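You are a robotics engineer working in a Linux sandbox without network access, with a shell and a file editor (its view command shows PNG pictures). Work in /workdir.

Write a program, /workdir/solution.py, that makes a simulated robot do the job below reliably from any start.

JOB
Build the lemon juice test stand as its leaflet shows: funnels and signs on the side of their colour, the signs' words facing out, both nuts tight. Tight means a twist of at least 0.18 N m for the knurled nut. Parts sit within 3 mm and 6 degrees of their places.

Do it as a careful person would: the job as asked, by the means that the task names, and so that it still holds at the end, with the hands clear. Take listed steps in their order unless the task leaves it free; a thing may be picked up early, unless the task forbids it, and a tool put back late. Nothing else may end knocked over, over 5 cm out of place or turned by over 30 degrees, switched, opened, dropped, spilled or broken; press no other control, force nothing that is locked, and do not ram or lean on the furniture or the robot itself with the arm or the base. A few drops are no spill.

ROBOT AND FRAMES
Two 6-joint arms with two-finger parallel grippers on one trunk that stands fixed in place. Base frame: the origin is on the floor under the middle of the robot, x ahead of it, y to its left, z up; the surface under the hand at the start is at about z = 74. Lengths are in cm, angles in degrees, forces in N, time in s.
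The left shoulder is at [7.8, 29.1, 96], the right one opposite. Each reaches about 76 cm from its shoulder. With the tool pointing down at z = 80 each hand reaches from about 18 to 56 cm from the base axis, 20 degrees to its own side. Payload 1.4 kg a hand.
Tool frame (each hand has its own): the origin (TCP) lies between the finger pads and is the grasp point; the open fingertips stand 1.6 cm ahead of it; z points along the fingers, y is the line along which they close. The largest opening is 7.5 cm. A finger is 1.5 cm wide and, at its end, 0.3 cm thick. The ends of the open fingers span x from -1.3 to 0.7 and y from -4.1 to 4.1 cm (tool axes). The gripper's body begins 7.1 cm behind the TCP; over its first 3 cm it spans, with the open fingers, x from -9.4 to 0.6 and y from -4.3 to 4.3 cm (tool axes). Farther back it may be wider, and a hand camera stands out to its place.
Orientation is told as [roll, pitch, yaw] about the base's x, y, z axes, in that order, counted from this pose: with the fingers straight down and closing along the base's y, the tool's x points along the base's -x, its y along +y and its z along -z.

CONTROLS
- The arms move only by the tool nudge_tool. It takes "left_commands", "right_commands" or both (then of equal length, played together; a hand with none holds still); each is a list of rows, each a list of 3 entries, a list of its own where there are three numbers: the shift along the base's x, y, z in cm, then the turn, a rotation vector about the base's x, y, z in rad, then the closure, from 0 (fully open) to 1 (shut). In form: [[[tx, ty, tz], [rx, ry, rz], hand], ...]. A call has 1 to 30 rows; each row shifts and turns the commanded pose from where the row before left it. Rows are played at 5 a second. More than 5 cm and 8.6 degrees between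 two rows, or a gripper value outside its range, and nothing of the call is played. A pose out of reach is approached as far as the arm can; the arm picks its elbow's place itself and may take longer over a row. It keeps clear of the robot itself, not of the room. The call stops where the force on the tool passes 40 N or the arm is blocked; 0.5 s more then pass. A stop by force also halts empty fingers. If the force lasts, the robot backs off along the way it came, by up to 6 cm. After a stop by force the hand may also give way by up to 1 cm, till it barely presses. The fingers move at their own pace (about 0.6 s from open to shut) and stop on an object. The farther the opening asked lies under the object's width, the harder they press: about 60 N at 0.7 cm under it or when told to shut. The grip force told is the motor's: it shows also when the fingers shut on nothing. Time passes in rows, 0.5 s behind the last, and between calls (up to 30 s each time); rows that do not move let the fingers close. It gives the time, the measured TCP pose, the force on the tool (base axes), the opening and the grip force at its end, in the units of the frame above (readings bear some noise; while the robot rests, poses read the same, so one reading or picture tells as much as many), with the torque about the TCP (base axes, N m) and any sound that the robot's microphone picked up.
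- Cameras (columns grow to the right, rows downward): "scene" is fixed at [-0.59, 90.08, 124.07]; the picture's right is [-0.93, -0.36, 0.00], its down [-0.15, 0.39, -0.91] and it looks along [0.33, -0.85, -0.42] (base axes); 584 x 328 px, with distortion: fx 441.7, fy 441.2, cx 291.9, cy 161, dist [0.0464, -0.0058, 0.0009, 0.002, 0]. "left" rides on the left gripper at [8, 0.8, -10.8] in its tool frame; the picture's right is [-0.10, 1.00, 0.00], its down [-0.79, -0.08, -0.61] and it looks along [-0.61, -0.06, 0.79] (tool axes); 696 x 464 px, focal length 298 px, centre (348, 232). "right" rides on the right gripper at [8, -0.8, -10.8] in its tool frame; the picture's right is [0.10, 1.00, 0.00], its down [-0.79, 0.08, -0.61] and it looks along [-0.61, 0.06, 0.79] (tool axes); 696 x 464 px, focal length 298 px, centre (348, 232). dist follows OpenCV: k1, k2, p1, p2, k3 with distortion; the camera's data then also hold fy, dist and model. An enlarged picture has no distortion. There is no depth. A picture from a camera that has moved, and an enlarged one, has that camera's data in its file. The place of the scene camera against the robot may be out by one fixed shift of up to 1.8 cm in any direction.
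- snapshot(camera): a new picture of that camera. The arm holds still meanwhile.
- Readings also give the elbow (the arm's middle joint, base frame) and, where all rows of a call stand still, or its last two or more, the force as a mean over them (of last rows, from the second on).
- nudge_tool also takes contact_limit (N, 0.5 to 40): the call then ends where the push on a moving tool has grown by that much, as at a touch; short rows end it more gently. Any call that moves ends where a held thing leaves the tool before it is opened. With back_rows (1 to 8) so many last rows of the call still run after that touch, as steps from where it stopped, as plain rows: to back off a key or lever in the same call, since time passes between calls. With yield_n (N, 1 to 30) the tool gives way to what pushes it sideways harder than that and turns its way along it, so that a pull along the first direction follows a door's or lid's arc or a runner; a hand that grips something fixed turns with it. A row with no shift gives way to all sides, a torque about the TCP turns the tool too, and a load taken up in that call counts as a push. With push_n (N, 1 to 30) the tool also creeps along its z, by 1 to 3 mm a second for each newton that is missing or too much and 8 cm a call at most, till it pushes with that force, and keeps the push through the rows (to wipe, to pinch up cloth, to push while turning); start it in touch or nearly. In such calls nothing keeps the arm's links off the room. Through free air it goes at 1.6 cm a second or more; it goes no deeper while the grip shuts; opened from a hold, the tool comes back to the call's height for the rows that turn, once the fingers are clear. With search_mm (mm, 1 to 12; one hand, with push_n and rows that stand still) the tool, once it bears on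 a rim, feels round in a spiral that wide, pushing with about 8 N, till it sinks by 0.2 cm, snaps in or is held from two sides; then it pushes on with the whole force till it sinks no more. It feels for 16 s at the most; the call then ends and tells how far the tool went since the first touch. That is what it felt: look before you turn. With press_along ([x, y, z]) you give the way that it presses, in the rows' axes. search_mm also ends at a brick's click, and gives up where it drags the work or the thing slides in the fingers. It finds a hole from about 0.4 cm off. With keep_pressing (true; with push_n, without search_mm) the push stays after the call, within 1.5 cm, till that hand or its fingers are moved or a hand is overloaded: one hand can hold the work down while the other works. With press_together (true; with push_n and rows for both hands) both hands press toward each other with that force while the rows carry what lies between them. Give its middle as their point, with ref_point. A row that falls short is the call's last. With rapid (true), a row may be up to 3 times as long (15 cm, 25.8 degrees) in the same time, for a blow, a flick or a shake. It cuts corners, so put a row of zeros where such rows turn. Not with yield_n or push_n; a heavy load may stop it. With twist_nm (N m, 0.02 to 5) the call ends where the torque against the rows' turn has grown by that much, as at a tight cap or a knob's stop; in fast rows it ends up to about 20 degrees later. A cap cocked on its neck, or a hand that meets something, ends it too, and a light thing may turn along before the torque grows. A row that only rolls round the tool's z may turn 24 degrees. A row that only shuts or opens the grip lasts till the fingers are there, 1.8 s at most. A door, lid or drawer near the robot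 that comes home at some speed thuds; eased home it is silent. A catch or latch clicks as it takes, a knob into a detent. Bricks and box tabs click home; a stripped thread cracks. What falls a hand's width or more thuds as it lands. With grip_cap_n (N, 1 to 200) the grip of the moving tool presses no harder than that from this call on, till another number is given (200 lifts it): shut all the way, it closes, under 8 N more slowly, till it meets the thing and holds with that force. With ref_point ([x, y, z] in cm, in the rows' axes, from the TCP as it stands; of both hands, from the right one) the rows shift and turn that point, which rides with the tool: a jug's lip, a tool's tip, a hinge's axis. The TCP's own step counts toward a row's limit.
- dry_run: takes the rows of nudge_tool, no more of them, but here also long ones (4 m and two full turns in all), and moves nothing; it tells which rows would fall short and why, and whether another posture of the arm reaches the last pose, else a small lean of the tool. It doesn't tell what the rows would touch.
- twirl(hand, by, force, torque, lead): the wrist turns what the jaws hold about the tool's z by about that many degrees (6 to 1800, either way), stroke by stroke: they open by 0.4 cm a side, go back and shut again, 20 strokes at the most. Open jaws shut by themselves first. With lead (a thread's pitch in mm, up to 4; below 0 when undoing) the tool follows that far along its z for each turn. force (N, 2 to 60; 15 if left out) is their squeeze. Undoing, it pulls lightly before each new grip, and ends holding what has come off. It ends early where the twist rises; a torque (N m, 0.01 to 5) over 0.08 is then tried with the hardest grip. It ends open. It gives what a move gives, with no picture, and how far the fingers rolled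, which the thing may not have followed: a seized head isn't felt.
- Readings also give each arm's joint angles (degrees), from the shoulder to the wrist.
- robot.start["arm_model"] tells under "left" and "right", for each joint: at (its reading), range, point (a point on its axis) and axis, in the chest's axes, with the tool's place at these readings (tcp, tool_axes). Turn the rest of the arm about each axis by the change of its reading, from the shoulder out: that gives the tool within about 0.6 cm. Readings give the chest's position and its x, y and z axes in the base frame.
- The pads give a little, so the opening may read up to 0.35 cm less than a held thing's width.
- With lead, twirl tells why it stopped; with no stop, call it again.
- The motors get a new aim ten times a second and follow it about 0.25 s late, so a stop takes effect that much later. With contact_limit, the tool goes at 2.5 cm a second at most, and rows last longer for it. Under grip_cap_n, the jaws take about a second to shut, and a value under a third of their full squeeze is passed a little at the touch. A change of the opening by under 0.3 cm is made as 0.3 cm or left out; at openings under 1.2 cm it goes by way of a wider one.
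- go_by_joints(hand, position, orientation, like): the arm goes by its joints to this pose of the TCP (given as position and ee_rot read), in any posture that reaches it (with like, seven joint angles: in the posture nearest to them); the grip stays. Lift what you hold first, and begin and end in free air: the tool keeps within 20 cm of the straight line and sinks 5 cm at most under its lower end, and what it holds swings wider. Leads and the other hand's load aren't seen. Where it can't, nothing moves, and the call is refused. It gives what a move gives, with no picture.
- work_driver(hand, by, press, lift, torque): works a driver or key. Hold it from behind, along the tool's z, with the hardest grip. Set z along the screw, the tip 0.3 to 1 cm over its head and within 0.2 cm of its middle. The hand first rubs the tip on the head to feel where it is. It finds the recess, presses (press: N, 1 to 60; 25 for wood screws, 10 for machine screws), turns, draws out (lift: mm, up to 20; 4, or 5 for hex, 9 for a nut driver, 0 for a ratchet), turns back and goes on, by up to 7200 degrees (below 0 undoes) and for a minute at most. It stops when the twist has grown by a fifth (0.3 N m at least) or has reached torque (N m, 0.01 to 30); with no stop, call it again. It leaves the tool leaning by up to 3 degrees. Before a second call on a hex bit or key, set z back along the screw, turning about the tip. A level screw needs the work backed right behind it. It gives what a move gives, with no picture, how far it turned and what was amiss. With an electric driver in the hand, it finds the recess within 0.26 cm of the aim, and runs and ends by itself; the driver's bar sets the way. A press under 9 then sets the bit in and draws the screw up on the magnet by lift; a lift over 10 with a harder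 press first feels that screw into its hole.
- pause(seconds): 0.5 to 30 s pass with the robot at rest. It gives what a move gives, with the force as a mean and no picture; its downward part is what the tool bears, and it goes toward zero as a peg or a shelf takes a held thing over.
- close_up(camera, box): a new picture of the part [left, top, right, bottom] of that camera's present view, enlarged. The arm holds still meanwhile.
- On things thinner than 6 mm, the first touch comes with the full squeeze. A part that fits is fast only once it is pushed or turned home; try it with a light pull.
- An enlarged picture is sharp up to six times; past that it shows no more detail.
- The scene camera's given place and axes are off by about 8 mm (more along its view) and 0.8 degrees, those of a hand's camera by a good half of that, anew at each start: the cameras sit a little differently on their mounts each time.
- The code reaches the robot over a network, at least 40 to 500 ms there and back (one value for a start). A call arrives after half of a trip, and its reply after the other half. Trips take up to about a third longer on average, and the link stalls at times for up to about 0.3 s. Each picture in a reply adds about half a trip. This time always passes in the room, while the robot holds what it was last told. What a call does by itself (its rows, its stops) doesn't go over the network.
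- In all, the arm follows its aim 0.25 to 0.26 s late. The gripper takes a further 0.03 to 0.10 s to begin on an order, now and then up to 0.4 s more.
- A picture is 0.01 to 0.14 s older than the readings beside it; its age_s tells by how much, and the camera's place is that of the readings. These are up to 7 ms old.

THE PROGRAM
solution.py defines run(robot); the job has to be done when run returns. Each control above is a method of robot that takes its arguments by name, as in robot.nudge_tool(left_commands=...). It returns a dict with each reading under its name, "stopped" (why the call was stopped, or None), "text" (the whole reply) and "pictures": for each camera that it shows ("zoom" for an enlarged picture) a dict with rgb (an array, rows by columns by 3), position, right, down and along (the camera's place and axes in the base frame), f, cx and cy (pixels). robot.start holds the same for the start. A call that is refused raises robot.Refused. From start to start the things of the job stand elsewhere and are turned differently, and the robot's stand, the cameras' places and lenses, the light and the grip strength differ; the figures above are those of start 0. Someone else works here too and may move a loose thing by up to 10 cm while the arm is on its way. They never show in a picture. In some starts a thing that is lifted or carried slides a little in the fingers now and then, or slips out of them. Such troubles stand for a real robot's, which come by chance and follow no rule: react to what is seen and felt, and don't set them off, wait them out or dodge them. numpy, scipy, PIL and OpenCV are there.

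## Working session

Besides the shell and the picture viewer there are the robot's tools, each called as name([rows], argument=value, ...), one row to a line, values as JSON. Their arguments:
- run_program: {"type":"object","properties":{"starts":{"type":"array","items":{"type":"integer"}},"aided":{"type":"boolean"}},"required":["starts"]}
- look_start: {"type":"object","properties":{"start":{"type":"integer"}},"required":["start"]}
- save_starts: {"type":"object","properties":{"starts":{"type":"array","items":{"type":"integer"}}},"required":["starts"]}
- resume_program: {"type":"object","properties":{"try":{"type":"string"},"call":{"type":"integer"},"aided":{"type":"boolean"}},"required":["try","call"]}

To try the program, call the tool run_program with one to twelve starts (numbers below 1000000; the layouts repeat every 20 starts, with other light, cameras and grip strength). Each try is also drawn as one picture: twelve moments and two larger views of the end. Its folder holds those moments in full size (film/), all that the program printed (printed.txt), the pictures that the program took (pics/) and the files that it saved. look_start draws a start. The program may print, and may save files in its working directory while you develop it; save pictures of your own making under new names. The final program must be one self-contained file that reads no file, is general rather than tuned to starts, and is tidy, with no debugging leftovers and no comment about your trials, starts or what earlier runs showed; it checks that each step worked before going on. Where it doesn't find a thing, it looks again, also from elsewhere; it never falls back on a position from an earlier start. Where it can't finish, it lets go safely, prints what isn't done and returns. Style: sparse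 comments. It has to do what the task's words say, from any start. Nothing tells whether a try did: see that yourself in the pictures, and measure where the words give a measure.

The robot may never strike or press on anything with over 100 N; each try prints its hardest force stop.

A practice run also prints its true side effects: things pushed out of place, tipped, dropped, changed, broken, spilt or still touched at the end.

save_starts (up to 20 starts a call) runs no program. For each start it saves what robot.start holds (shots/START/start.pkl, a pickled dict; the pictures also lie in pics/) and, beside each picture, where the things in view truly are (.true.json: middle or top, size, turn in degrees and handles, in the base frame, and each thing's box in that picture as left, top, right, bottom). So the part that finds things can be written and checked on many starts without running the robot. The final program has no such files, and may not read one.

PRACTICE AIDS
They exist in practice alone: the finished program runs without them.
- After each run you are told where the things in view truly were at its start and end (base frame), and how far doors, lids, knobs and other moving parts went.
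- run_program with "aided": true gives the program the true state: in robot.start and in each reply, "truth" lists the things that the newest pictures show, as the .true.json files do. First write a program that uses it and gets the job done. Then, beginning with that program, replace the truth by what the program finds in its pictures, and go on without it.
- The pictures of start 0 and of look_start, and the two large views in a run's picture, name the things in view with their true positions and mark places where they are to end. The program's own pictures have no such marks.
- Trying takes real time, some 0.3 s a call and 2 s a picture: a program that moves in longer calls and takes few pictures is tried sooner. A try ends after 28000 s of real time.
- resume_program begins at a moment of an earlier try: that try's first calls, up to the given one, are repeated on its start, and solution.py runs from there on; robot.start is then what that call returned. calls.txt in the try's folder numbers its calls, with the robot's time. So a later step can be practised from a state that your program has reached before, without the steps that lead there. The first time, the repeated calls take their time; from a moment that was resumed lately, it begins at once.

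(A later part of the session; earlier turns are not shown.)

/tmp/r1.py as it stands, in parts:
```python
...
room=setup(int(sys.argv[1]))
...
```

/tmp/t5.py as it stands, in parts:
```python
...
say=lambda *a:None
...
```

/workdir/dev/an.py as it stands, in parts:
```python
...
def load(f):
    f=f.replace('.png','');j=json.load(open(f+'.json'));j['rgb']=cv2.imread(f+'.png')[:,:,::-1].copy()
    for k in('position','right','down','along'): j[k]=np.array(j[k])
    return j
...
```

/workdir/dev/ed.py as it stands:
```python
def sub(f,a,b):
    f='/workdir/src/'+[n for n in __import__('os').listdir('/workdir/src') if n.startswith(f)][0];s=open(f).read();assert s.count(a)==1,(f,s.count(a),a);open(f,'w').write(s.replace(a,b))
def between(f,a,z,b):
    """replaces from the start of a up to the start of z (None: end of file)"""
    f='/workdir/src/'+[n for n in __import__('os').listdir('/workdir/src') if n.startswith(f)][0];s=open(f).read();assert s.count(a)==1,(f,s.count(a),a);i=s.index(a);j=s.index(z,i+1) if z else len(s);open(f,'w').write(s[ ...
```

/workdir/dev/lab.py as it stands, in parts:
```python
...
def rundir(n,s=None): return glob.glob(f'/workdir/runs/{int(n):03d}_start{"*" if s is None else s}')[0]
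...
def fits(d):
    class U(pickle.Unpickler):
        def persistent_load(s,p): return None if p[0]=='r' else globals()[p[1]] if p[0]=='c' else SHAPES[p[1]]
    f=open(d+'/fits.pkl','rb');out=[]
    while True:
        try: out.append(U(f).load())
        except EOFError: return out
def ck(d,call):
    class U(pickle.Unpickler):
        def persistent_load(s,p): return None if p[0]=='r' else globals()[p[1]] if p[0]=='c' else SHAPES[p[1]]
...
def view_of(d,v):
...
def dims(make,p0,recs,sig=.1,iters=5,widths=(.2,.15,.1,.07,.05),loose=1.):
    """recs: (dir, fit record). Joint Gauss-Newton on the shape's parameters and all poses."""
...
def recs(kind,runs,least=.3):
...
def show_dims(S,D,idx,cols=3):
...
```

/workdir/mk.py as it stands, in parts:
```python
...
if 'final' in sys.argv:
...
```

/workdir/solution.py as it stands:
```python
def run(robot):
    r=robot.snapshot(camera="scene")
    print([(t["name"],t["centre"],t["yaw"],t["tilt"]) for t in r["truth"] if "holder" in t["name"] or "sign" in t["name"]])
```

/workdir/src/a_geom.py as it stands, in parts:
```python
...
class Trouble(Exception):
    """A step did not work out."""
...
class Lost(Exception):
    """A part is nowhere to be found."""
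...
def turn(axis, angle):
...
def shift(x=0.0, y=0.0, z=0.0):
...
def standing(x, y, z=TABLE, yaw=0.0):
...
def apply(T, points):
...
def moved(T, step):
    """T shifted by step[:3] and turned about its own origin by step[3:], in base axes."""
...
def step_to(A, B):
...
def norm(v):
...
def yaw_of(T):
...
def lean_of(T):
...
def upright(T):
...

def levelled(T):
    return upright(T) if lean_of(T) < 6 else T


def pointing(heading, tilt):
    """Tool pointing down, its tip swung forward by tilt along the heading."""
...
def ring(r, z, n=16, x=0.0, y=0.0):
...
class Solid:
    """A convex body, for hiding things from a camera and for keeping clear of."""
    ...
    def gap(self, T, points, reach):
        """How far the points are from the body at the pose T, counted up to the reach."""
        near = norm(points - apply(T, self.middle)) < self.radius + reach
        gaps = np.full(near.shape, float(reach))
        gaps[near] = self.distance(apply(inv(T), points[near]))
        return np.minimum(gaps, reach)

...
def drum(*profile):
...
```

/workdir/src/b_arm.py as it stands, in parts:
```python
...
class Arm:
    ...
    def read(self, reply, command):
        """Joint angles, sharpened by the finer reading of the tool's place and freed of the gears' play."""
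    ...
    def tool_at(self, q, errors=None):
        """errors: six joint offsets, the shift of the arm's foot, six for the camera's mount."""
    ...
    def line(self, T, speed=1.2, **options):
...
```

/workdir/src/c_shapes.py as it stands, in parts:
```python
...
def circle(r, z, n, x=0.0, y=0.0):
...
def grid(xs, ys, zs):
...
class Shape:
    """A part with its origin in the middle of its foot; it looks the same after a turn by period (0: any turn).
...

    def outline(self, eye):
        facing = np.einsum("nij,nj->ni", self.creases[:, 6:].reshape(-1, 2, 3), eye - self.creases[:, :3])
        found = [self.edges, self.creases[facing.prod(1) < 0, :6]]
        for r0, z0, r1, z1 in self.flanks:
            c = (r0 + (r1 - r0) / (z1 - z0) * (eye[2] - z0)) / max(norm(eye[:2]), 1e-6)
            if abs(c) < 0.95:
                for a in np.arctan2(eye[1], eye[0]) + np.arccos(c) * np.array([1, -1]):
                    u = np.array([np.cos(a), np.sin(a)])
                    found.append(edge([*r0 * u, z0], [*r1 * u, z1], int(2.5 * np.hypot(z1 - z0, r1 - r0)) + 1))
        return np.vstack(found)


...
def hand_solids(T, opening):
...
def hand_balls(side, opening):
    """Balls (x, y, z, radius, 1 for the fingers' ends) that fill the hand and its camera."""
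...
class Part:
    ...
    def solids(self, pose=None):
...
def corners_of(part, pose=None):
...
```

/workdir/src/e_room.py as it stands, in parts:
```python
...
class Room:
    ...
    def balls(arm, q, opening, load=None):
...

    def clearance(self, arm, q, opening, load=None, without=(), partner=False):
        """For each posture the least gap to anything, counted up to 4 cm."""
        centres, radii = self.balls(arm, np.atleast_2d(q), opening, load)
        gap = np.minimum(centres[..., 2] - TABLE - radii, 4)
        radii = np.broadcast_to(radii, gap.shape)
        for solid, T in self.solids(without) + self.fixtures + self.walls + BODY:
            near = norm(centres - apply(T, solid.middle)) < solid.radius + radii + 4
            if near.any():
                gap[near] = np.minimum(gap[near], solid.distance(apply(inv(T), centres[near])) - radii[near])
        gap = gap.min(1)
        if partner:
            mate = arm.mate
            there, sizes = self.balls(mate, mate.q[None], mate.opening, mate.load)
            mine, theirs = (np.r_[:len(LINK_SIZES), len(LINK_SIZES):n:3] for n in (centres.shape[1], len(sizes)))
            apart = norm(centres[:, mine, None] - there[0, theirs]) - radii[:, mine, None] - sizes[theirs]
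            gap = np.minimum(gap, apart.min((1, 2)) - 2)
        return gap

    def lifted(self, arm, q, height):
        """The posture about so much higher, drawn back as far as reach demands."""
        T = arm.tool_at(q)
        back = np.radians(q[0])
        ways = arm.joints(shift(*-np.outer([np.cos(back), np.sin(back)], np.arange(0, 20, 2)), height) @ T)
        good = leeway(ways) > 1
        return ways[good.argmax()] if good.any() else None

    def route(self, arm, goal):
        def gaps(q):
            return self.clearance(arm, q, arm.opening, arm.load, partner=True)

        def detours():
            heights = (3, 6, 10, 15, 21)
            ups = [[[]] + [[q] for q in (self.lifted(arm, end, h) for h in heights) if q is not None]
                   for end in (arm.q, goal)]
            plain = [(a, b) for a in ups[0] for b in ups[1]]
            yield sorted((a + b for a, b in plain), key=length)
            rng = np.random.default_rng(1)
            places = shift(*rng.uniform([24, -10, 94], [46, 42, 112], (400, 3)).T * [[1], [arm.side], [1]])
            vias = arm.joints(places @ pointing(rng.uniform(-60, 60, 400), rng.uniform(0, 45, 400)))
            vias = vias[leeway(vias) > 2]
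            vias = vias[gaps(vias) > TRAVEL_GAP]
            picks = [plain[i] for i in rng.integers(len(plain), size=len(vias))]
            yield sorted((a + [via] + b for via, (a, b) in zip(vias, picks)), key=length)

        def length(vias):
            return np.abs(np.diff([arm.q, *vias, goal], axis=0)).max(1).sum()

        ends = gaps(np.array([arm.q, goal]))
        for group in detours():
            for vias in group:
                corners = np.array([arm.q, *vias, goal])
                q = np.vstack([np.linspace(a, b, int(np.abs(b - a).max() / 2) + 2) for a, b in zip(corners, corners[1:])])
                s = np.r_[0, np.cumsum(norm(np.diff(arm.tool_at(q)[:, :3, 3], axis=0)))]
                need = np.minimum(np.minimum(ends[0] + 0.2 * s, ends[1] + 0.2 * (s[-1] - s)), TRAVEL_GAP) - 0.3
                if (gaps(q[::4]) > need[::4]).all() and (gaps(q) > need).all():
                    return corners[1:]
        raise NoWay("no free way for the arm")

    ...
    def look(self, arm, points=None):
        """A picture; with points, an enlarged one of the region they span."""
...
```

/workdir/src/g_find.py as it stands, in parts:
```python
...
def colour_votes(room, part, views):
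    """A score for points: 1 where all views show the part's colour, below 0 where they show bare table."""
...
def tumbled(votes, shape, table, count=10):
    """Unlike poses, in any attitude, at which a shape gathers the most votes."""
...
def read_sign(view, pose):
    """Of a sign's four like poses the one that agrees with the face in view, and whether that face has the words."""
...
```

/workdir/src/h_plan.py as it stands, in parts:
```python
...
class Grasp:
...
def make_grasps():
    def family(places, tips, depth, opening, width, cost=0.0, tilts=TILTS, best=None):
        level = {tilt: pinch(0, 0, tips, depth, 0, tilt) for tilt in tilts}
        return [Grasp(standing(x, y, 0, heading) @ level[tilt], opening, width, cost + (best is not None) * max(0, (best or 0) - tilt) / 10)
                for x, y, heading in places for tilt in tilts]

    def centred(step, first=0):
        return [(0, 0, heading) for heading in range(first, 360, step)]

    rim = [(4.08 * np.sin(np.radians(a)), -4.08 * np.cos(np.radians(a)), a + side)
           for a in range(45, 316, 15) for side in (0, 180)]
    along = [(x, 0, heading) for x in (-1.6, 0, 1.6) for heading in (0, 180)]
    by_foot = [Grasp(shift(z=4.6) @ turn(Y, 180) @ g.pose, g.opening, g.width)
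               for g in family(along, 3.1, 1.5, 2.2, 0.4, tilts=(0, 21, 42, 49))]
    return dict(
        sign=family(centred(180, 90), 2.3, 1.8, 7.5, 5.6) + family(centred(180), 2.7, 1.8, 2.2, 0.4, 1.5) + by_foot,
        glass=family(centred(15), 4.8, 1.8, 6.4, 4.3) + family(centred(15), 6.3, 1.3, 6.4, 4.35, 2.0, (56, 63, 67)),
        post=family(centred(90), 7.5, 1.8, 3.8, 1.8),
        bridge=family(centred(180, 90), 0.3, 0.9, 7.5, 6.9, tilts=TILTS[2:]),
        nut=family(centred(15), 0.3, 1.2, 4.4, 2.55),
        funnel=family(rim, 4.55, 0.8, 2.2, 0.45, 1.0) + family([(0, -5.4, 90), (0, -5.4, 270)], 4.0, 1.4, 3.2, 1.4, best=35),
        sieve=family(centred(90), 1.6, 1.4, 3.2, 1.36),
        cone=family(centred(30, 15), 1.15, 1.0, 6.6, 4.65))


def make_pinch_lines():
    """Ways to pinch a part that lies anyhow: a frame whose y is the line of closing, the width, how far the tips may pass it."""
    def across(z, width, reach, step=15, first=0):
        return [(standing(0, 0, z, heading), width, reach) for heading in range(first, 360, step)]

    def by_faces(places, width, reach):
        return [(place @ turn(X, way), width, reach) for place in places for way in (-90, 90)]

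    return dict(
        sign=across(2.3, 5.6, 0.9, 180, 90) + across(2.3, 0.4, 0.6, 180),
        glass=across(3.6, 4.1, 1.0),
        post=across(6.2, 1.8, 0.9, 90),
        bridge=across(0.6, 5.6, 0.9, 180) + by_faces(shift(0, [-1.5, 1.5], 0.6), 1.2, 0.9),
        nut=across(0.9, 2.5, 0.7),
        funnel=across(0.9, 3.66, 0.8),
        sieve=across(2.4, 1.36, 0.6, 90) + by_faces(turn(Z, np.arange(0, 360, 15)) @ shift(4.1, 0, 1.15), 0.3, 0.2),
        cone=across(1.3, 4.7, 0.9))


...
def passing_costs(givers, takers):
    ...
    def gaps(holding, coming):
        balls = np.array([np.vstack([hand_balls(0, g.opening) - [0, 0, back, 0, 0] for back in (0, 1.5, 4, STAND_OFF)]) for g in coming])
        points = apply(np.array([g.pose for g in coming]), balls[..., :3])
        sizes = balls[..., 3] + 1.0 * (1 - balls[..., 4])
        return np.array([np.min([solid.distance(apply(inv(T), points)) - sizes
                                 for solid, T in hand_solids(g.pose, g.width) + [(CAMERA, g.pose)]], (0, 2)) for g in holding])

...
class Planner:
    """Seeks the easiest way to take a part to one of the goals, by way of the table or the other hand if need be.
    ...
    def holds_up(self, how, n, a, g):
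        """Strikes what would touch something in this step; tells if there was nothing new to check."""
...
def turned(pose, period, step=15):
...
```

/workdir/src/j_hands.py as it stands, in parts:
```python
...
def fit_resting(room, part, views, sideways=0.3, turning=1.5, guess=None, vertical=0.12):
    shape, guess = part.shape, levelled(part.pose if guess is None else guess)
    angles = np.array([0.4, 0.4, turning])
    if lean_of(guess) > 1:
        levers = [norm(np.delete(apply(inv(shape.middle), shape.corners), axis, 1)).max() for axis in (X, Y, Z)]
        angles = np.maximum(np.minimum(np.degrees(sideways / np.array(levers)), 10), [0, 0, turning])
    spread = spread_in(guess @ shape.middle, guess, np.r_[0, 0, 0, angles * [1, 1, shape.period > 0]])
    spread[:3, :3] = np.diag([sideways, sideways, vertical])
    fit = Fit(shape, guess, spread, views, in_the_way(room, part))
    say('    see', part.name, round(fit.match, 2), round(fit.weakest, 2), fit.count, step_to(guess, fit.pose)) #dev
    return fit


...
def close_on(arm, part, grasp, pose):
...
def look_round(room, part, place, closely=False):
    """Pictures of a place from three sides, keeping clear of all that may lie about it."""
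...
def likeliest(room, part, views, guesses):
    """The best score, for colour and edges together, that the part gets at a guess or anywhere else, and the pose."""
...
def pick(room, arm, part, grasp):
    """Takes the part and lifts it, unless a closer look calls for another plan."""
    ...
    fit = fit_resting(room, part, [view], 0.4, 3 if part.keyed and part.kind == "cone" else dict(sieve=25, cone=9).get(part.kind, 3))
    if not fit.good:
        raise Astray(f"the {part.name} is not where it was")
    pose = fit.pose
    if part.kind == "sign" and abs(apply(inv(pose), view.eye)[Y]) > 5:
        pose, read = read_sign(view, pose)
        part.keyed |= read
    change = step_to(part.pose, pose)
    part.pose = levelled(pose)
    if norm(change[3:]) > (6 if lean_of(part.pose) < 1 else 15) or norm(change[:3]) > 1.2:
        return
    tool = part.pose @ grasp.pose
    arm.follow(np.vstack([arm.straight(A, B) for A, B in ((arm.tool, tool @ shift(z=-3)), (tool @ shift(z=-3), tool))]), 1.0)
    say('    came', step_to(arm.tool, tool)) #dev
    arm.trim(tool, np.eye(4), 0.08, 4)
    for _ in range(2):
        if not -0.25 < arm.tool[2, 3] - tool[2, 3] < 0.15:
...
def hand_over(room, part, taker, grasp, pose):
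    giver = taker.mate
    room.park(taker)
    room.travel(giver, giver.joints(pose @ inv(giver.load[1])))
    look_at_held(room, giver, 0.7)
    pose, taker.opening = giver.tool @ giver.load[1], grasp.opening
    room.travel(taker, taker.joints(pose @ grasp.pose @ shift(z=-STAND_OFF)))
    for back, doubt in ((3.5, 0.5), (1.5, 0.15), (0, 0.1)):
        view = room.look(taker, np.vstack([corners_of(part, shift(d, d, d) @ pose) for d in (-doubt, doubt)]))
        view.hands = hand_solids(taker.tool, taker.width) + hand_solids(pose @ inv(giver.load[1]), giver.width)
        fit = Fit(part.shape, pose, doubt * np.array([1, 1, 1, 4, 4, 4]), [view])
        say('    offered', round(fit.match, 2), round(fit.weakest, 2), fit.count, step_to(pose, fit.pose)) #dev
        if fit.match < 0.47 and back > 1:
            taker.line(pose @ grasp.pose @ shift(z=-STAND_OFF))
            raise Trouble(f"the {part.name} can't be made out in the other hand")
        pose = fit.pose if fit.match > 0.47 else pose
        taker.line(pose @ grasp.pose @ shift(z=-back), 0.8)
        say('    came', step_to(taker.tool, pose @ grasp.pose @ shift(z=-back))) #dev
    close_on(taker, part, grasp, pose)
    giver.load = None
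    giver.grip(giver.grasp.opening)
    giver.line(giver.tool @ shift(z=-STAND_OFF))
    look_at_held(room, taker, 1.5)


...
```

```bash
cd /workdir && cat > /tmp/e1.py <<'E'
exec(open('/workdir/dev/ed.py').read())
between('e_','    def clearance(self','    def lifted(','''    def gaps(self, arm, q, opening, load=None, without=(), partner=False):
        """For each posture the gap to each thing, counted up to 4 cm."""
        centres, radii = self.balls(arm, np.atleast_2d(q), opening, load)
        radii = np.broadcast_to(radii, centres.shape[:2])
        found = [centres[..., 2] - TABLE - radii]
        for solid, T in self.solids(without) + self.fixtures + self.walls + BODY:
            found.append(solid.gap(T, centres, 9) - radii)
            found[-1] = found[-1].min(1, keepdims=True)
        if partner:
            mate = arm.mate
            there, sizes = self.balls(mate, mate.q[None], mate.opening, mate.load)
            mine, theirs = (np.r_[:len(LINK_SIZES), len(LINK_SIZES):n:3] for n in (centres.shape[1], len(sizes)))
            found.append((norm(centres[:, mine, None] - there[0, theirs]) - sizes[theirs]).min(2) - radii[:, mine] - 2)
        return np.minimum(np.stack([gap.min(1) for gap in found], 1), 4)

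    def clearance(self, *posture, **options):
        return self.gaps(*posture, **options).min(1)

''')
sub('e_','''        found = [centres[..., 2] - TABLE - radii]
        for solid, T in self.solids(without) + self.fixtures + self.walls + BODY:
            found.append(solid.gap(T, centres, 9) - radii)
            found[-1] = found[-1].min(1, keepdims=True)
''','''        found = [(centres[..., 2] - TABLE - radii).min(1)]
        for solid, T in self.solids(without) + self.fixtures + self.walls + BODY:
            found.append((solid.gap(T, centres, radii + 4) - radii).min(1))
''')
sub('e_','''        radii = np.broadcast_to(radii, centres.shape[:2])
''','')
sub('e_','''            found.append((norm(centres[:, mine, None] - there[0, theirs]) - sizes[theirs]).min(2) - radii[:, mine] - 2)
        return np.minimum(np.stack([gap.min(1) for gap in found], 1), 4)
''','''            found.append((norm(centres[:, mine, None] - there[0, theirs]) - radii[mine, None] - sizes[theirs]).min((1, 2)) - 2)
        return np.minimum(np.stack(found, 1), 4)
''')
sub('a_','''        gaps = np.full(near.shape, float(reach))
''','''        gaps = np.full(near.shape, np.inf)
''')
sub('e_','''            return self.clearance(arm, q, arm.opening, arm.load, partner=True)

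        def detours''','''            return self.gaps(arm, q, arm.opening, arm.load, partner=True)

        def detours''')
sub('e_','vias = vias[gaps(vias) > TRAVEL_GAP]','vias = vias[gaps(vias).min(1) > TRAVEL_GAP]')
sub('e_','''        ends = gaps(np.array([arm.q, goal]))
''','''        ends = gaps(np.array([arm.q, goal]))
        ends = np.minimum(ends, np.maximum(ends.min(1, keepdims=True), 0.8))
''')
sub('e_','''s = np.r_[0, np.cumsum(norm(np.diff(arm.tool_at(q)[:, :3, 3], axis=0)))]
''','''s = np.r_[0, np.cumsum(norm(np.diff(arm.tool_at(q)[:, :3, 3], axis=0)))][:, None]
''')
sub('h_','''        funnel=family(rim, 4.55, 0.8, 2.2, 0.45, 1.0) + family([(0, -5.4, 90), (0, -5.4, 270)], 4.0, 1.4, 3.2, 1.4, best=35),
''','''        funnel=family(rim, 4.55, 0.8, 2.2, 0.45, 1.0, TILTS[1:]) + family([(0, -5.8, 90)], 4.0, 1.4, 3.2, 1.4, 0, TILTS[4:], 35)
        + family([(0, -5.8, 270)], 4.0, 1.4, 3.2, 1.4, 0.5, TILTS[2:8], 35),
''')
sub('h_','''        balls = np.array([np.vstack([hand_balls(0, g.opening) - [0, 0, back, 0, 0] for back in (0, 1.5, 4, STAND_OFF)]) for g in coming])
''','''        balls = np.array([np.vstack([hand_balls(0, g.opening) - [0, 0, back, 0, 0] for back in (0, 1.5, 4, STAND_OFF)]
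                                    + [hand_balls(0, g.width)]) for g in coming])
''')
sub('h_','''shift(4.1, 0, 1.15), 0.3, 0.2),''','''shift(3.3, 0, 0.65), 1.3, 0.8),''')
between('j_','    for back, doubt in ((3.5, 0.5)','    giver.load = None','''    try:
        for back, doubt in ((3.5, 0.5), (1.5, 0.15), (0, 0.1)):
            view = room.look(taker, np.vstack([corners_of(part, shift(d, d, d) @ pose) for d in (-doubt, doubt)]))
            view.hands = hand_solids(taker.tool, taker.width) + hand_solids(pose @ inv(giver.load[1]), giver.width)
            fit = Fit(part.shape, pose, doubt * np.array([1, 1, 1, 4, 4, 4]), [view])
            say('    offered', round(fit.match, 2), round(fit.weakest, 2), fit.count, step_to(pose, fit.pose)) #dev
            if fit.match < 0.47 and back > 1:
                raise Trouble(f"the {part.name} can't be made out in the other hand")
            pose = fit.pose if fit.match > 0.47 else pose
            taker.line(pose @ grasp.pose @ shift(z=-back), 0.8)
            say('    came', step_to(taker.tool, pose @ grasp.pose @ shift(z=-back))) #dev
        close_on(taker, part, grasp, pose)
    except Trouble:
        taker.line(pose @ grasp.pose @ shift(z=-STAND_OFF))
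        raise
''')
E
python3 /tmp/e1.py; cat /tmp/r1.py; python3 - <<'E'
exec(open('/workdir/dev/lab.py').read())
def mk(r,z): 
    S=SHAPES['nut'];return Shape(S.solids,[S.edges,circle(r,z,30)],None,S.flanks)
R=[(d,F) for d,F in recs('nut',[(42,61)],.7) if F['views'][-1]['call'] in (87,89,92)]+[(d,F) for d,F in recs('nut',[(42,62)],.55) if 76<F['views'][-1]['call']<90]
S,D=dims(mk,dict(r=.88,z=0.),R,widths=(.15,.1,.07,.05));show_dims(S,D,[0,len(D)-2,len(D)-1])
E
```

```text
exec(open('/tmp/t5.py').read().split("if __name__")[0])
rng=np.random.default_rng(int(sys.argv[2]))
room=setup(int(sys.argv[1]))
for kind,leans in dict(sign=(90,),glass=(87.5,180),post=(90,),nut=(90,180),funnel=(58,180),sieve=(154,),cone=(110,),bridge=(90,)).items():
    p=[p for p in room.parts if p.kind==kind][0];old=p.pose;F=free_poses(room,p,4) or free_poses(room,p)
    for lean in leans:
      for rep in range(3):
        T=F[rng.integers(len(F))]@turn(Z,rng.uniform(0,360)*(kind!='bridge'))@shift(z=3)@turn(X,lean)@turn(Z,rng.uniform(0,360)*(kind in('funnel','sieve','cone')))@inv(p.shape.middle);p.pose=shift(z=TABLE-corners_of(p,T)[:,2].min())@T
        t=time.time();seat=[s for s in room.seats if s.kind==kind][0]
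        goals=turned(seat.pose(),p.shape.period) if kind in('sign','glass','post','bridge') else F[:72]
        try:
            P=Planner(room,p,goals);pl=P.steps()
            print(kind,lean,p.pose[:2,3],len(P.grasps)-len(GRASPS[kind]),f'{P.total:.1f} {time.time()-t:.0f}s '+' '.join(f'{h[0]}{a.name[0].upper()}{180-lean_of(g.pose):.0f}/{180-lean_of(P_@g.pose):.0f}' for h,a,g,P_ in pl),flush=True)
        except Trouble as e: print(kind,lean,p.pose[:2,3],len(P.grasps)-len(GRASPS[kind]),'!!!',f'{time.time()-t:.0f}s',flush=True)
    p.pose=old
{'r': (0.887, 0.004), 'z': (-0.071, 0.005)} [0.83 0.83 0.83 0.83 0.85 0.84 0.65 0.65 0.62 0.62 0.65 0.64 0.85]
```

View /workdir/v/a.png

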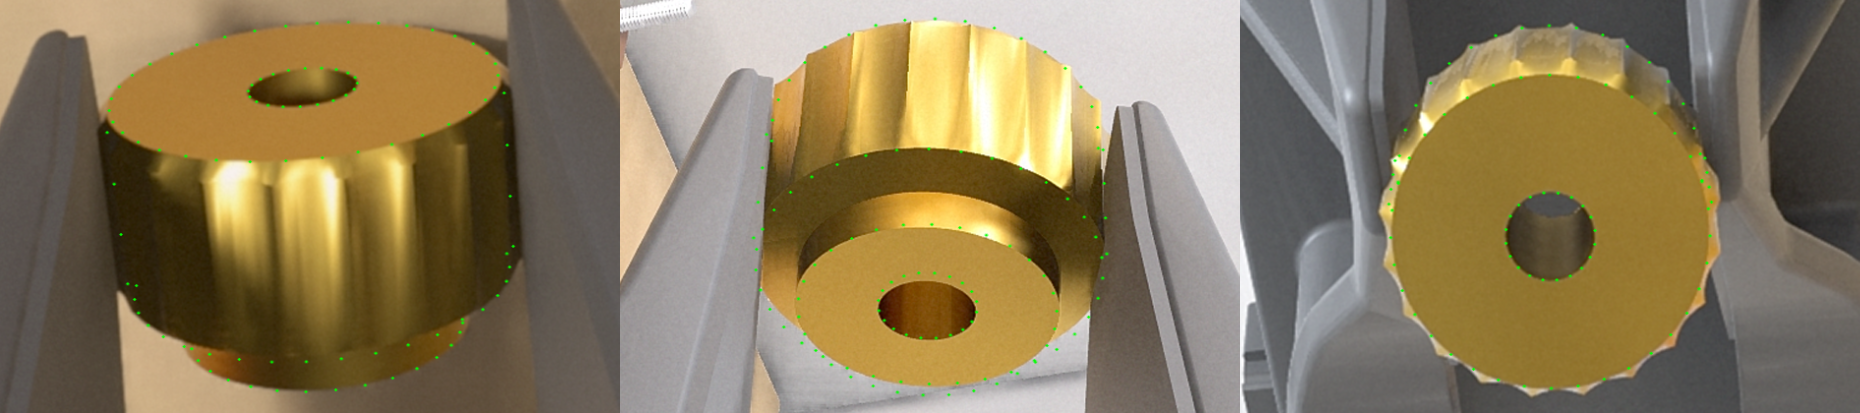

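```bash
cd /workdir && python3 - <<'E'
exec(open('/workdir/dev/lab.py').read())
def mk(r,z,R,z0):
    return Shape([drum((.88,0),(.88,.4)),drum((1.21,.42),(1.21,1.6))],[circle(1.21,1.6,36),circle(.341,1.6,20),circle(R,z,36),circle(.341,z0,20),circle(r,z0,30)],None,[(1.24,.4,1.24,1.6)])
R=[(d,F) for d,F in recs('nut',[(42,61)],.7) if F['views'][-1]['call'] in (87,89,92)]+[(d,F) for d,F in recs('nut',[(42,62)],.55) if 76<F['views'][-1]['call']<88]
S,D=dims(mk,dict(r=.88,z=.4,R=1.22,z0=0),R,widths=(.2,.15,.1,.07,.05),loose=2)
E
```

```text
{'r': (0.918, 0.004), 'z': (0.382, 0.007), 'R': (1.247, 0.006), 'z0': (-0.018, 0.008)} [0.91 0.91 0.91 0.92 0.94 0.94 0.91 0.91 0.9  0.91 0.91 0.92]
```

```bash
cd /workdir && cat > /tmp/e2.py <<'E'
exec(open('/workdir/dev/ed.py').read())
between('c_','    nut = Shape(','    funnel = Shape(','''    nut = Shape(
        [drum((0.9, 0), (0.9, 0.4)), drum((1.22, 0.4), (1.22, NUT_TOP))],
        [circle(1.21, NUT_TOP, 36), circle(0.341, NUT_TOP, 20), circle(1.24, 0.39, 36), circle(0.341, 0, 20), circle(0.91, 0, 26)],
        np.vstack([ring(0.8, NUT_TOP, 8), ring(0.6, 0.5, 4)]), [(1.24, 0.4, 1.24, NUT_TOP)])
''')
between('g_','def tumbled(','SIGN_TURNS =','''def tumbled(votes, shape, table, count, standing_up=False):
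    """Unlike poses, in any attitude or standing on the table, at which a shape gathers the most votes."""
    rng = np.random.default_rng(0)
    heights = [shape.height / 2] if standing_up else np.arange(0.4, 21, 1.0)
    cells = grid(np.arange(table[0] - 2, table[1], 0.8), np.arange(table[2], table[3], 0.8), np.add(TABLE, heights))
    weights = np.maximum(votes(cells) - 0.25, 0).astype(float) ** 3
    if not weights.any():
        return []
    free = np.array([1, 1, 0, 0, 0, 1] if standing_up else [1] * 6)
    poses = shift(*cells[rng.choice(len(cells), 500 if standing_up else 1500, p=weights / weights.sum())].T)
    poses[:, :3, :3] = Rotation.from_quat(rng.normal(size=(len(poses), 4)) * [*free[3:], 1]).as_matrix()
    body, scores = apply(inv(shape.middle), shape.body), np.full(len(poses), -np.inf)
    for size in np.geomspace(1, 0.1, 60):
        steps = rng.normal(size=(len(poses), 6)) * size * rng.random((len(poses), 1)) * free
        tried = shift(*(poses[:, :3, 3] + 0.3 * norm(body).max() * steps[:, :3]).T)
        tried[:, :3, :3] = Rotation.from_rotvec(0.5 * steps[:, 3:]).as_matrix() @ poses[:, :3, :3]
        height = apply(tried, body)[..., 2].min(1) - TABLE - 0.1
        tried[:, 2, 3] -= np.minimum(height, 0)
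        score = votes(apply(tried, body)).mean(1) - 0.01 * np.clip(height, 0, 2)
        poses[score > scores], scores = tried[score > scores], np.maximum(score, scores)
    found = []
    while len(found) < count and scores.max() > 0.15:
        best = poses[scores.argmax()]
        found.append(best @ inv(shape.middle))
        along = (poses[:, :3, :3] * best[:3, :3]).sum(1) > 0.9
        scores[(norm(poses[:, :3, 3] - best[:3, 3]) < 2) & along[:, Z] & (along[:, X] | (shape.period < 180))] = 0
    return found


def overturned(shape, pose):
    return pose @ shape.middle @ turn(X, 180) @ inv(shape.middle)


def laid_down(shape, pose):
    """The nearest pose at which a shape lies on the table with one of its sides."""
    normals = Solid(shape.corners).planes[:, :3] @ pose[:3, :3].T
    side = normals[normals[:, 2].argmin()]
    axis = np.cross(side, [0, 0, -1])
    tip = axis / max(norm(axis), 1e-9) * np.degrees(np.arccos(min(-side[2], 1)))
    pose = moved(pose @ shape.middle, np.r_[0, 0, 0, tip]) @ inv(shape.middle)
    return shift(z=TABLE - apply(pose, shape.corners)[:, 2].min()) @ pose


''')
between('j_','def likeliest(','def pick(','''def likeliest(room, part, views, guesses):
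    """The best score, for colour, edges and firm rest, that the part gets at a guess or anywhere else, and the pose."""
    shape, votes = part.shape, colour_votes(room, part, views)

    def rated(guess, least_colour=-1.0):
        fit = fit_resting(room, part, views, 0.4, dict(sieve=25, cone=9).get(part.kind, 2), guess, 0.3)
        colour, skin = max(votes(apply(fit.pose, shape.body)).mean(), least_colour), apply(fit.pose, shape.skin)
        low = skin[:, 2].min() - TABLE
        afloat = max(-low, min(low, *(solid.gap(T, skin, 3).min() for solid, T in room.solids([part]))))
        score = 0.5 * colour + fit.worth * min(1, fit.count / 60) - 0.3 * np.clip(afloat - 0.35, 0, 1)
        say('      like', round(colour, 2), round(afloat, 2), round(score, 2), (fit.pose @ shape.middle)[:3, 3], round(lean_of(fit.pose))) #dev
        return score, levelled(fit.pose)

    anyhow = tumbled(votes, shape, room.table, 8)
    lying = [laid_down(shape, T) for T in anyhow if corners_of(part, T)[:, 2].min() < TABLE + 1.5]
    found = [rated(T, 0.3) for T in guesses] + [rated(T) for T in tumbled(votes, shape, room.table, 3, True) + anyhow + lying]
    score, pose = max(found, key=lambda option: option[0])
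    found += [rated(T) for T in (pose, overturned(shape, pose), laid_down(shape, pose), laid_down(shape, overturned(shape, pose)))]
    return max(found, key=lambda option: option[0] + 0.05 * (lean_of(option[1]) < 1))


def find_again(room, part, *guesses):
    """Seeks a part, however it may lie: round its last place, then all over the table. Gives the wide views of it."""
    front, _, right, left = room.table
    last, guesses = np.r_[(part.pose @ part.shape.middle)[:2, 3], TABLE + 3], [part.pose, *guesses]
    elsewhere, found = grid((front + 12, front + 40), np.linspace(right + 20, left - 20, 3), [TABLE + 3]), []
    for place in [last, *sorted(elsewhere, key=lambda place: norm(place - last))]:
        views = look_round(room, part, place)
        score, pose = likeliest(room, part, views, guesses) if views else (0, None)
        if score > 0.6:
            close = look_round(room, part, (pose @ part.shape.middle)[:3, 3], closely=True) or views
            score, pose = likeliest(room, part, close, [pose])
            found.append((score, pose, views, close))
            say('    found again', part.name, round(score, 2), (pose @ part.shape.middle)[:3, 3], round(lean_of(pose))); truth(part.kind) #dev
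            if score > 0.95:
                break
    score, pose, views, close = max(found, key=lambda option: option[0], default=(0, None, None, None))
    if score < 0.75:
        raise Lost(f"the {part.name} is not to be found")
    if norm(step_to(part.pose, pose)) > 10 or lean_of(pose) > 6:
        part.keyed = part.kind not in ("sign", "cone")
    if part.kind == "sign" and not part.keyed:
        pose, part.keyed = read_sign(max(close, key=lambda view: abs(apply(inv(pose), view.eye)[Y])), pose)
    part.pose = levelled(overturned(part.shape, pose)) if part.kind == "bridge" and lean_of(pose) > 90 else pose
    return views


''')
E
python3 /tmp/e2.py; cat > /tmp/f1.py <<'E'
"""replay the finder on the last views before each found_ checkpoint"""
exec(open('/workdir/dev/lab.py').read())
def say(*a):
    if V: print(*a) if 'like' in a[0] else 0
def truth(*a):pass
V='-v' in sys.argv
def cases(d):
    FS=fits(d);L=pickle.load(open(d+'/log.pkl','rb'));txt=open(d+'/say.txt').read().split('\n')
    for line in txt:
        if not line.startswith('TUMBLE'): continue
        w=line.split();c0=int(w[1]);kind=[k for k in SHAPES if k in w[2:4]][0]
        f=[x for x in glob.glob(d+f'/ck_*found_{kind}.pkl')][0];room=ck(d,int(f.split('ck_')[1][:4]))
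        for p in room.parts: p.shape=SHAPES[p.kind]
        room.arms[0].mate,room.arms[1].mate=room.arms[::-1]
        fl=[l for l in txt if l.startswith('FOUND') and int(l.split()[1])>c0][0];pos=np.array(fl.split('[')[1].split(']')[0].split(),float)
        part=min([p for p in room.parts if p.kind==kind],key=lambda p:norm((p.pose@p.shape.middle)[:3,3]-pos))
        groups=[]
        for F in FS:
            cs=tuple(v['call'] for v in F['views'])
            if F['kind']==kind and cs[0]>c0 and cs not in [g[0] for g in groups] and len(groups)<2: groups.append((cs,F['views']))
        G=[]
        for cs,vs in groups:
            G.append([view_of(d,v) for v in vs])
            for v in G[-1]: v.arm=[a for a in room.arms if a.name==L[v.call][1]['camera']][0]
        yield room,part,G,fl.split('true')[1]
if __name__=='__main__':
  for a in sys.argv[1:]:
    if a[0]=='-':continue
    r,s,*k=a.split(':')
    for room,part,G,tr in cases(rundir(r,s)):
        if k and part.kind not in k: continue
        t=time.time();g=[standing(0,0,200)];out=''
        for views in G:
            sc,T=likeliest(room,part,views,g);g=[T];out+=f' | {sc:.2f} {(T@part.shape.middle)[:3,3]} {lean_of(T):.0f}'
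        print(s,part.name,out,'true',tr,f'{time.time()-t:.0f}s',flush=True)
E
python3 /tmp/f1.py 42:61 > /tmp/o1 2>&1 & python3 /tmp/f1.py 42:62; wait; cat /tmp/o1
```

```text
62 nut  | 1.51 [ 35.46 -38.43  74.45] 16 | 1.23 [ 35.43 -38.59  74.86] 179 true  ([36.6, -38.1, 74.8], 180, 47.0) 13s
62 cone  | 1.50 [36.13 28.8  76.22] 103 | 1.29 [36.22 28.77 76.14] 104 true  ([37.2, 28.8, 76.2], 104, -21.0) 14s
62 red funnel  | 1.37 [ 54.17 -42.64  76.87] 58 | 1.18 [ 54.04 -42.66  76.9 ] 59 true  ([54.6, -42.8, 76.4], 59, -3.0) 16s
62 post  | 1.26 [ 58.1  -32.65  75.07] 90 | 1.08 [ 58.49 -32.73  75.17] 90 true  ([59.5, -32.3, 74.9], 90, 70.0) 11s
62 glass  | 1.16 [30.73 31.7  75.95] 88 | 1.23 [30.76 31.65 75.94] 88 true  ([31.7, 31.7, 76.0], 88, -18.0) 14s
62 blue sign  | 1.46 [24.72 -6.05 75.05] 113 | 1.49 [24.76 -6.08 75.06] 109 true  ([26.1, -5.7, 74.9], 71, 130.0) 13s
62 bridge  | 1.03 [30.05 20.92 76.11] 0 | 1.37 [30.13 20.99 75.81] 175 true  ([31.2, 21.1, 75.8], 175, -134.0) 18s
61 nut  | 1.45 [35.29 31.74 74.97] 92 | 1.30 [35.21 31.76 75.12] 90 true  ([34.4, 31.9, 75.2], 90, -64.0) 13s
61 cone  | 1.19 [28.97 25.3  76.07] 102 | 1.45 [29.11 25.19 75.89] 103 true  ([28.2, 25.4, 76.1], 104, -124.0) 14s
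61 sieve  | 1.44 [55.08  2.22 75.53] 154 | 1.20 [54.94  2.15 75.87] 154 true  ([53.9, 2.6, 75.7], 153, -90.0) 14s
61 blue funnel  | 1.21 [ 56.39 -41.18  76.9 ] 60 | 1.19 [ 56.53 -41.23  76.76] 59 true  ([56.5, -40.9, 76.4], 59, 97.0) 16s
61 post  | 1.01 [32.6  25.28 74.94] 88 | 0.88 [32.78 25.48 74.74] 89 true  ([54.1, 13.3, 81.4], 0, -142.0) 12s
61 glass  | 1.04 [ 61.66 -11.65  75.97] 89 | 1.23 [ 61.57 -11.75  76.  ] 87 true  ([60.8, -11.3, 76.0], 88, 133.0) 13s
61 bridge  | 1.33 [28.86 -9.   74.67] 0 | 1.26 [28.69 -9.05 74.9 ] 0 true  ([28.1, -8.9, 74.6], 0, -106.0) 18s
```

```bash
cd /workdir && grep -n "levelled" src/*.py | cut -c1-150; cat > /tmp/e3.py <<'E'
exec(open('/workdir/dev/ed.py').read())
sub('a_','''def levelled(T):
    return upright(T) if lean_of(T) < 6 else T


''','')
sub('c_','''    def outline(self, eye):''','''    def levelled(self, T):
        return upright(T) if lean_of(T) < min(6, 28 / self.radius) else T

    def outline(self, eye):''')
sub('j_','part.shape, levelled(part.pose if','part.shape, part.shape.levelled(part.pose if')
sub('j_','return score, levelled(fit.pose)','return score, shape.levelled(fit.pose)')
sub('j_','part.pose = levelled(overturned(part.shape, pose)) if part.kind == "bridge" and lean_of(pose) > 90 else pose','part.pose = part.shape.levelled(overturned(part.shape, pose) if part.kind == "bridge" and lean_of(pose) > 90 else pose)')
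sub('j_','part.pose = levelled(pose)','part.pose = part.shape.levelled(pose)')
sub('j_','if score > 0.95:','if score > 0.87:')
E
python3 /tmp/e3.py; cat > /tmp/p2.py <<'E'
exec(open('/workdir/dev/lab.py').read())
def say(*a):pass
d=rundir(42,62);room=ck(d,448);room.arms[0].mate,room.arms[1].mate=room.arms[::-1]
for p in room.parts:p.shape=SHAPES[p.kind]
p=[p for p in room.parts if p.kind=='post' and lean_of(p.pose)>45][0];print(p.pose,[(q.name,q.pose[:2,3]) for q in room.parts if norm(q.pose[:2,3]-p.pose[:2,3])<22])
seat=[s for s in room.seats if s.kind=='post'][0]
P=Planner(room,p,turned(seat.pose(),90));print(len(P.grasps),np.isfinite(P.cost[0]).sum(1));P.holds_up('pick',0,1,0);print(np.isfinite(P.cost[0]).sum(1))
print([(round(180-lean_of(p.pose@g.pose)),round(yaw_of(p.pose@g.pose))) for g in P.grasps[48:]])
E
python3 /tmp/p2.py; (python3 /tmp/r1.py 2 1 > /tmp/o1 2>&1 &  python3 /tmp/r1.py 7 2 >/tmp/o2 2>&1; wait; cut -c1-90 /tmp/o1 /tmp/o2 | grep -a "!!!\|nut\|sieve")
```

```text
src/a_geom.py:107:def levelled(T):
src/j_hands.py:16:    shape, guess = part.shape, levelled(part.pose if guess is None else guess)
src/j_hands.py:102:        return score, levelled(fit.pose)
src/j_hands.py:134:    part.pose = levelled(overturned(part.shape, pose)) if part.kind == "bridge" and lean_of(pose) > 90 else pose
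src/j_hands.py:152:    part.pose = levelled(pose)
[[ -0.    -0.34   0.94  51.83]
 [ -0.    -0.94  -0.34 -30.36]
 [  1.    -0.    -0.    75.09]
 [  0.     0.     0.     1.  ]] [('blue funnel', array([ 61.87, -26.23])), ('post', array([ 51.83, -30.36])), ('sieve', array([ 44.2, -17. ])), ('sieve', array([ 39.07, -30.83]))]
72 [0 8]
[0 0]
[(30, -20), (15, -20), (0, -20), (7, -20), (14, -20), (21, -20), (28, -20), (35, -20), (42, -20), (49, -20), (56, -20), (63, -20), (30, 160), (15, 160), (0, 160), (7, 160), (14, 160), (21, 160), (28, 160), (35, 160), (42, 160), (49, 160), (56, 160), (63, 160)]
nut 90 [ 35.82 -45.27] 72 !!! 38s
nut 90 [29.84 35.72] 72 !!! 45s
nut 90 [ 42.29 -41.37] 72 !!! 45s
nut 180 [38.5 50. ] 288 6.4 16s pL159/21 aR0/99 sR0/0
nut 180 [34.  45.5] 288 6.4 16s pL159/21 aR0/91 sR0/0
nut 180 [ 47.5 -22. ] 288 6.5 18s pR159/21 aL0/93 sL0/0
sieve 154 [ 47.49 -43.66] 395 10.7 4s pR90/64 aL0/68 sL0/0
sieve 154 [30.84 43.36] 381 !!! 2s
sieve 154 [ 59.83 -45.43] 381 10.8 2s pR90/76 aL14/48 sL14/14
nut 90 [34.46 52.07] 72 !!! 40s
nut 90 [ 34.6  -35.54] 72 !!! 46s
nut 90 [44.23 -4.78] 72 !!! 50s
nut 180 [ 45.9 -10. ] 288 6.5 18s pR159/21 aL0/93 sL0/0
nut 180 [44.4 -4. ] 288 6.5 21s pR159/21 aL0/93 sL0/0
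nut 180 [39.9 50. ] 288 6.4 16s pL159/21 aR0/88 sR0/0
sieve 154 [59.41 46.34] 395 !!! 2s
sieve 154 [ 37.55 -30.93] 366 !!! 2s
sieve 154 [ 56.59 -46.63] 381 12.5 2s pR90/73 aL42/82 sL42/42
```

```bash
cd /workdir && python3 mk.py && timeout 550 python3 dev/mock.py 3 2>&1 | tail -5 | cut -c1-200
```

```text
1370.0000000000052 922 cone [('seat', 'right', 49, [58.01,  2.39]))]
1381.8000000000052 926 cone [('seat', 'right', 49, [58.01,  2.39]))]
1394.5000000000052 931 cone [('seat', 'right', 49, [58.01,  2.39]))]
1407.6000000000051 936 cone [('seat', 'right', 49, [58.01,  2.39]))]
layout 3 sim 1435 calls 955 cpu 70
```

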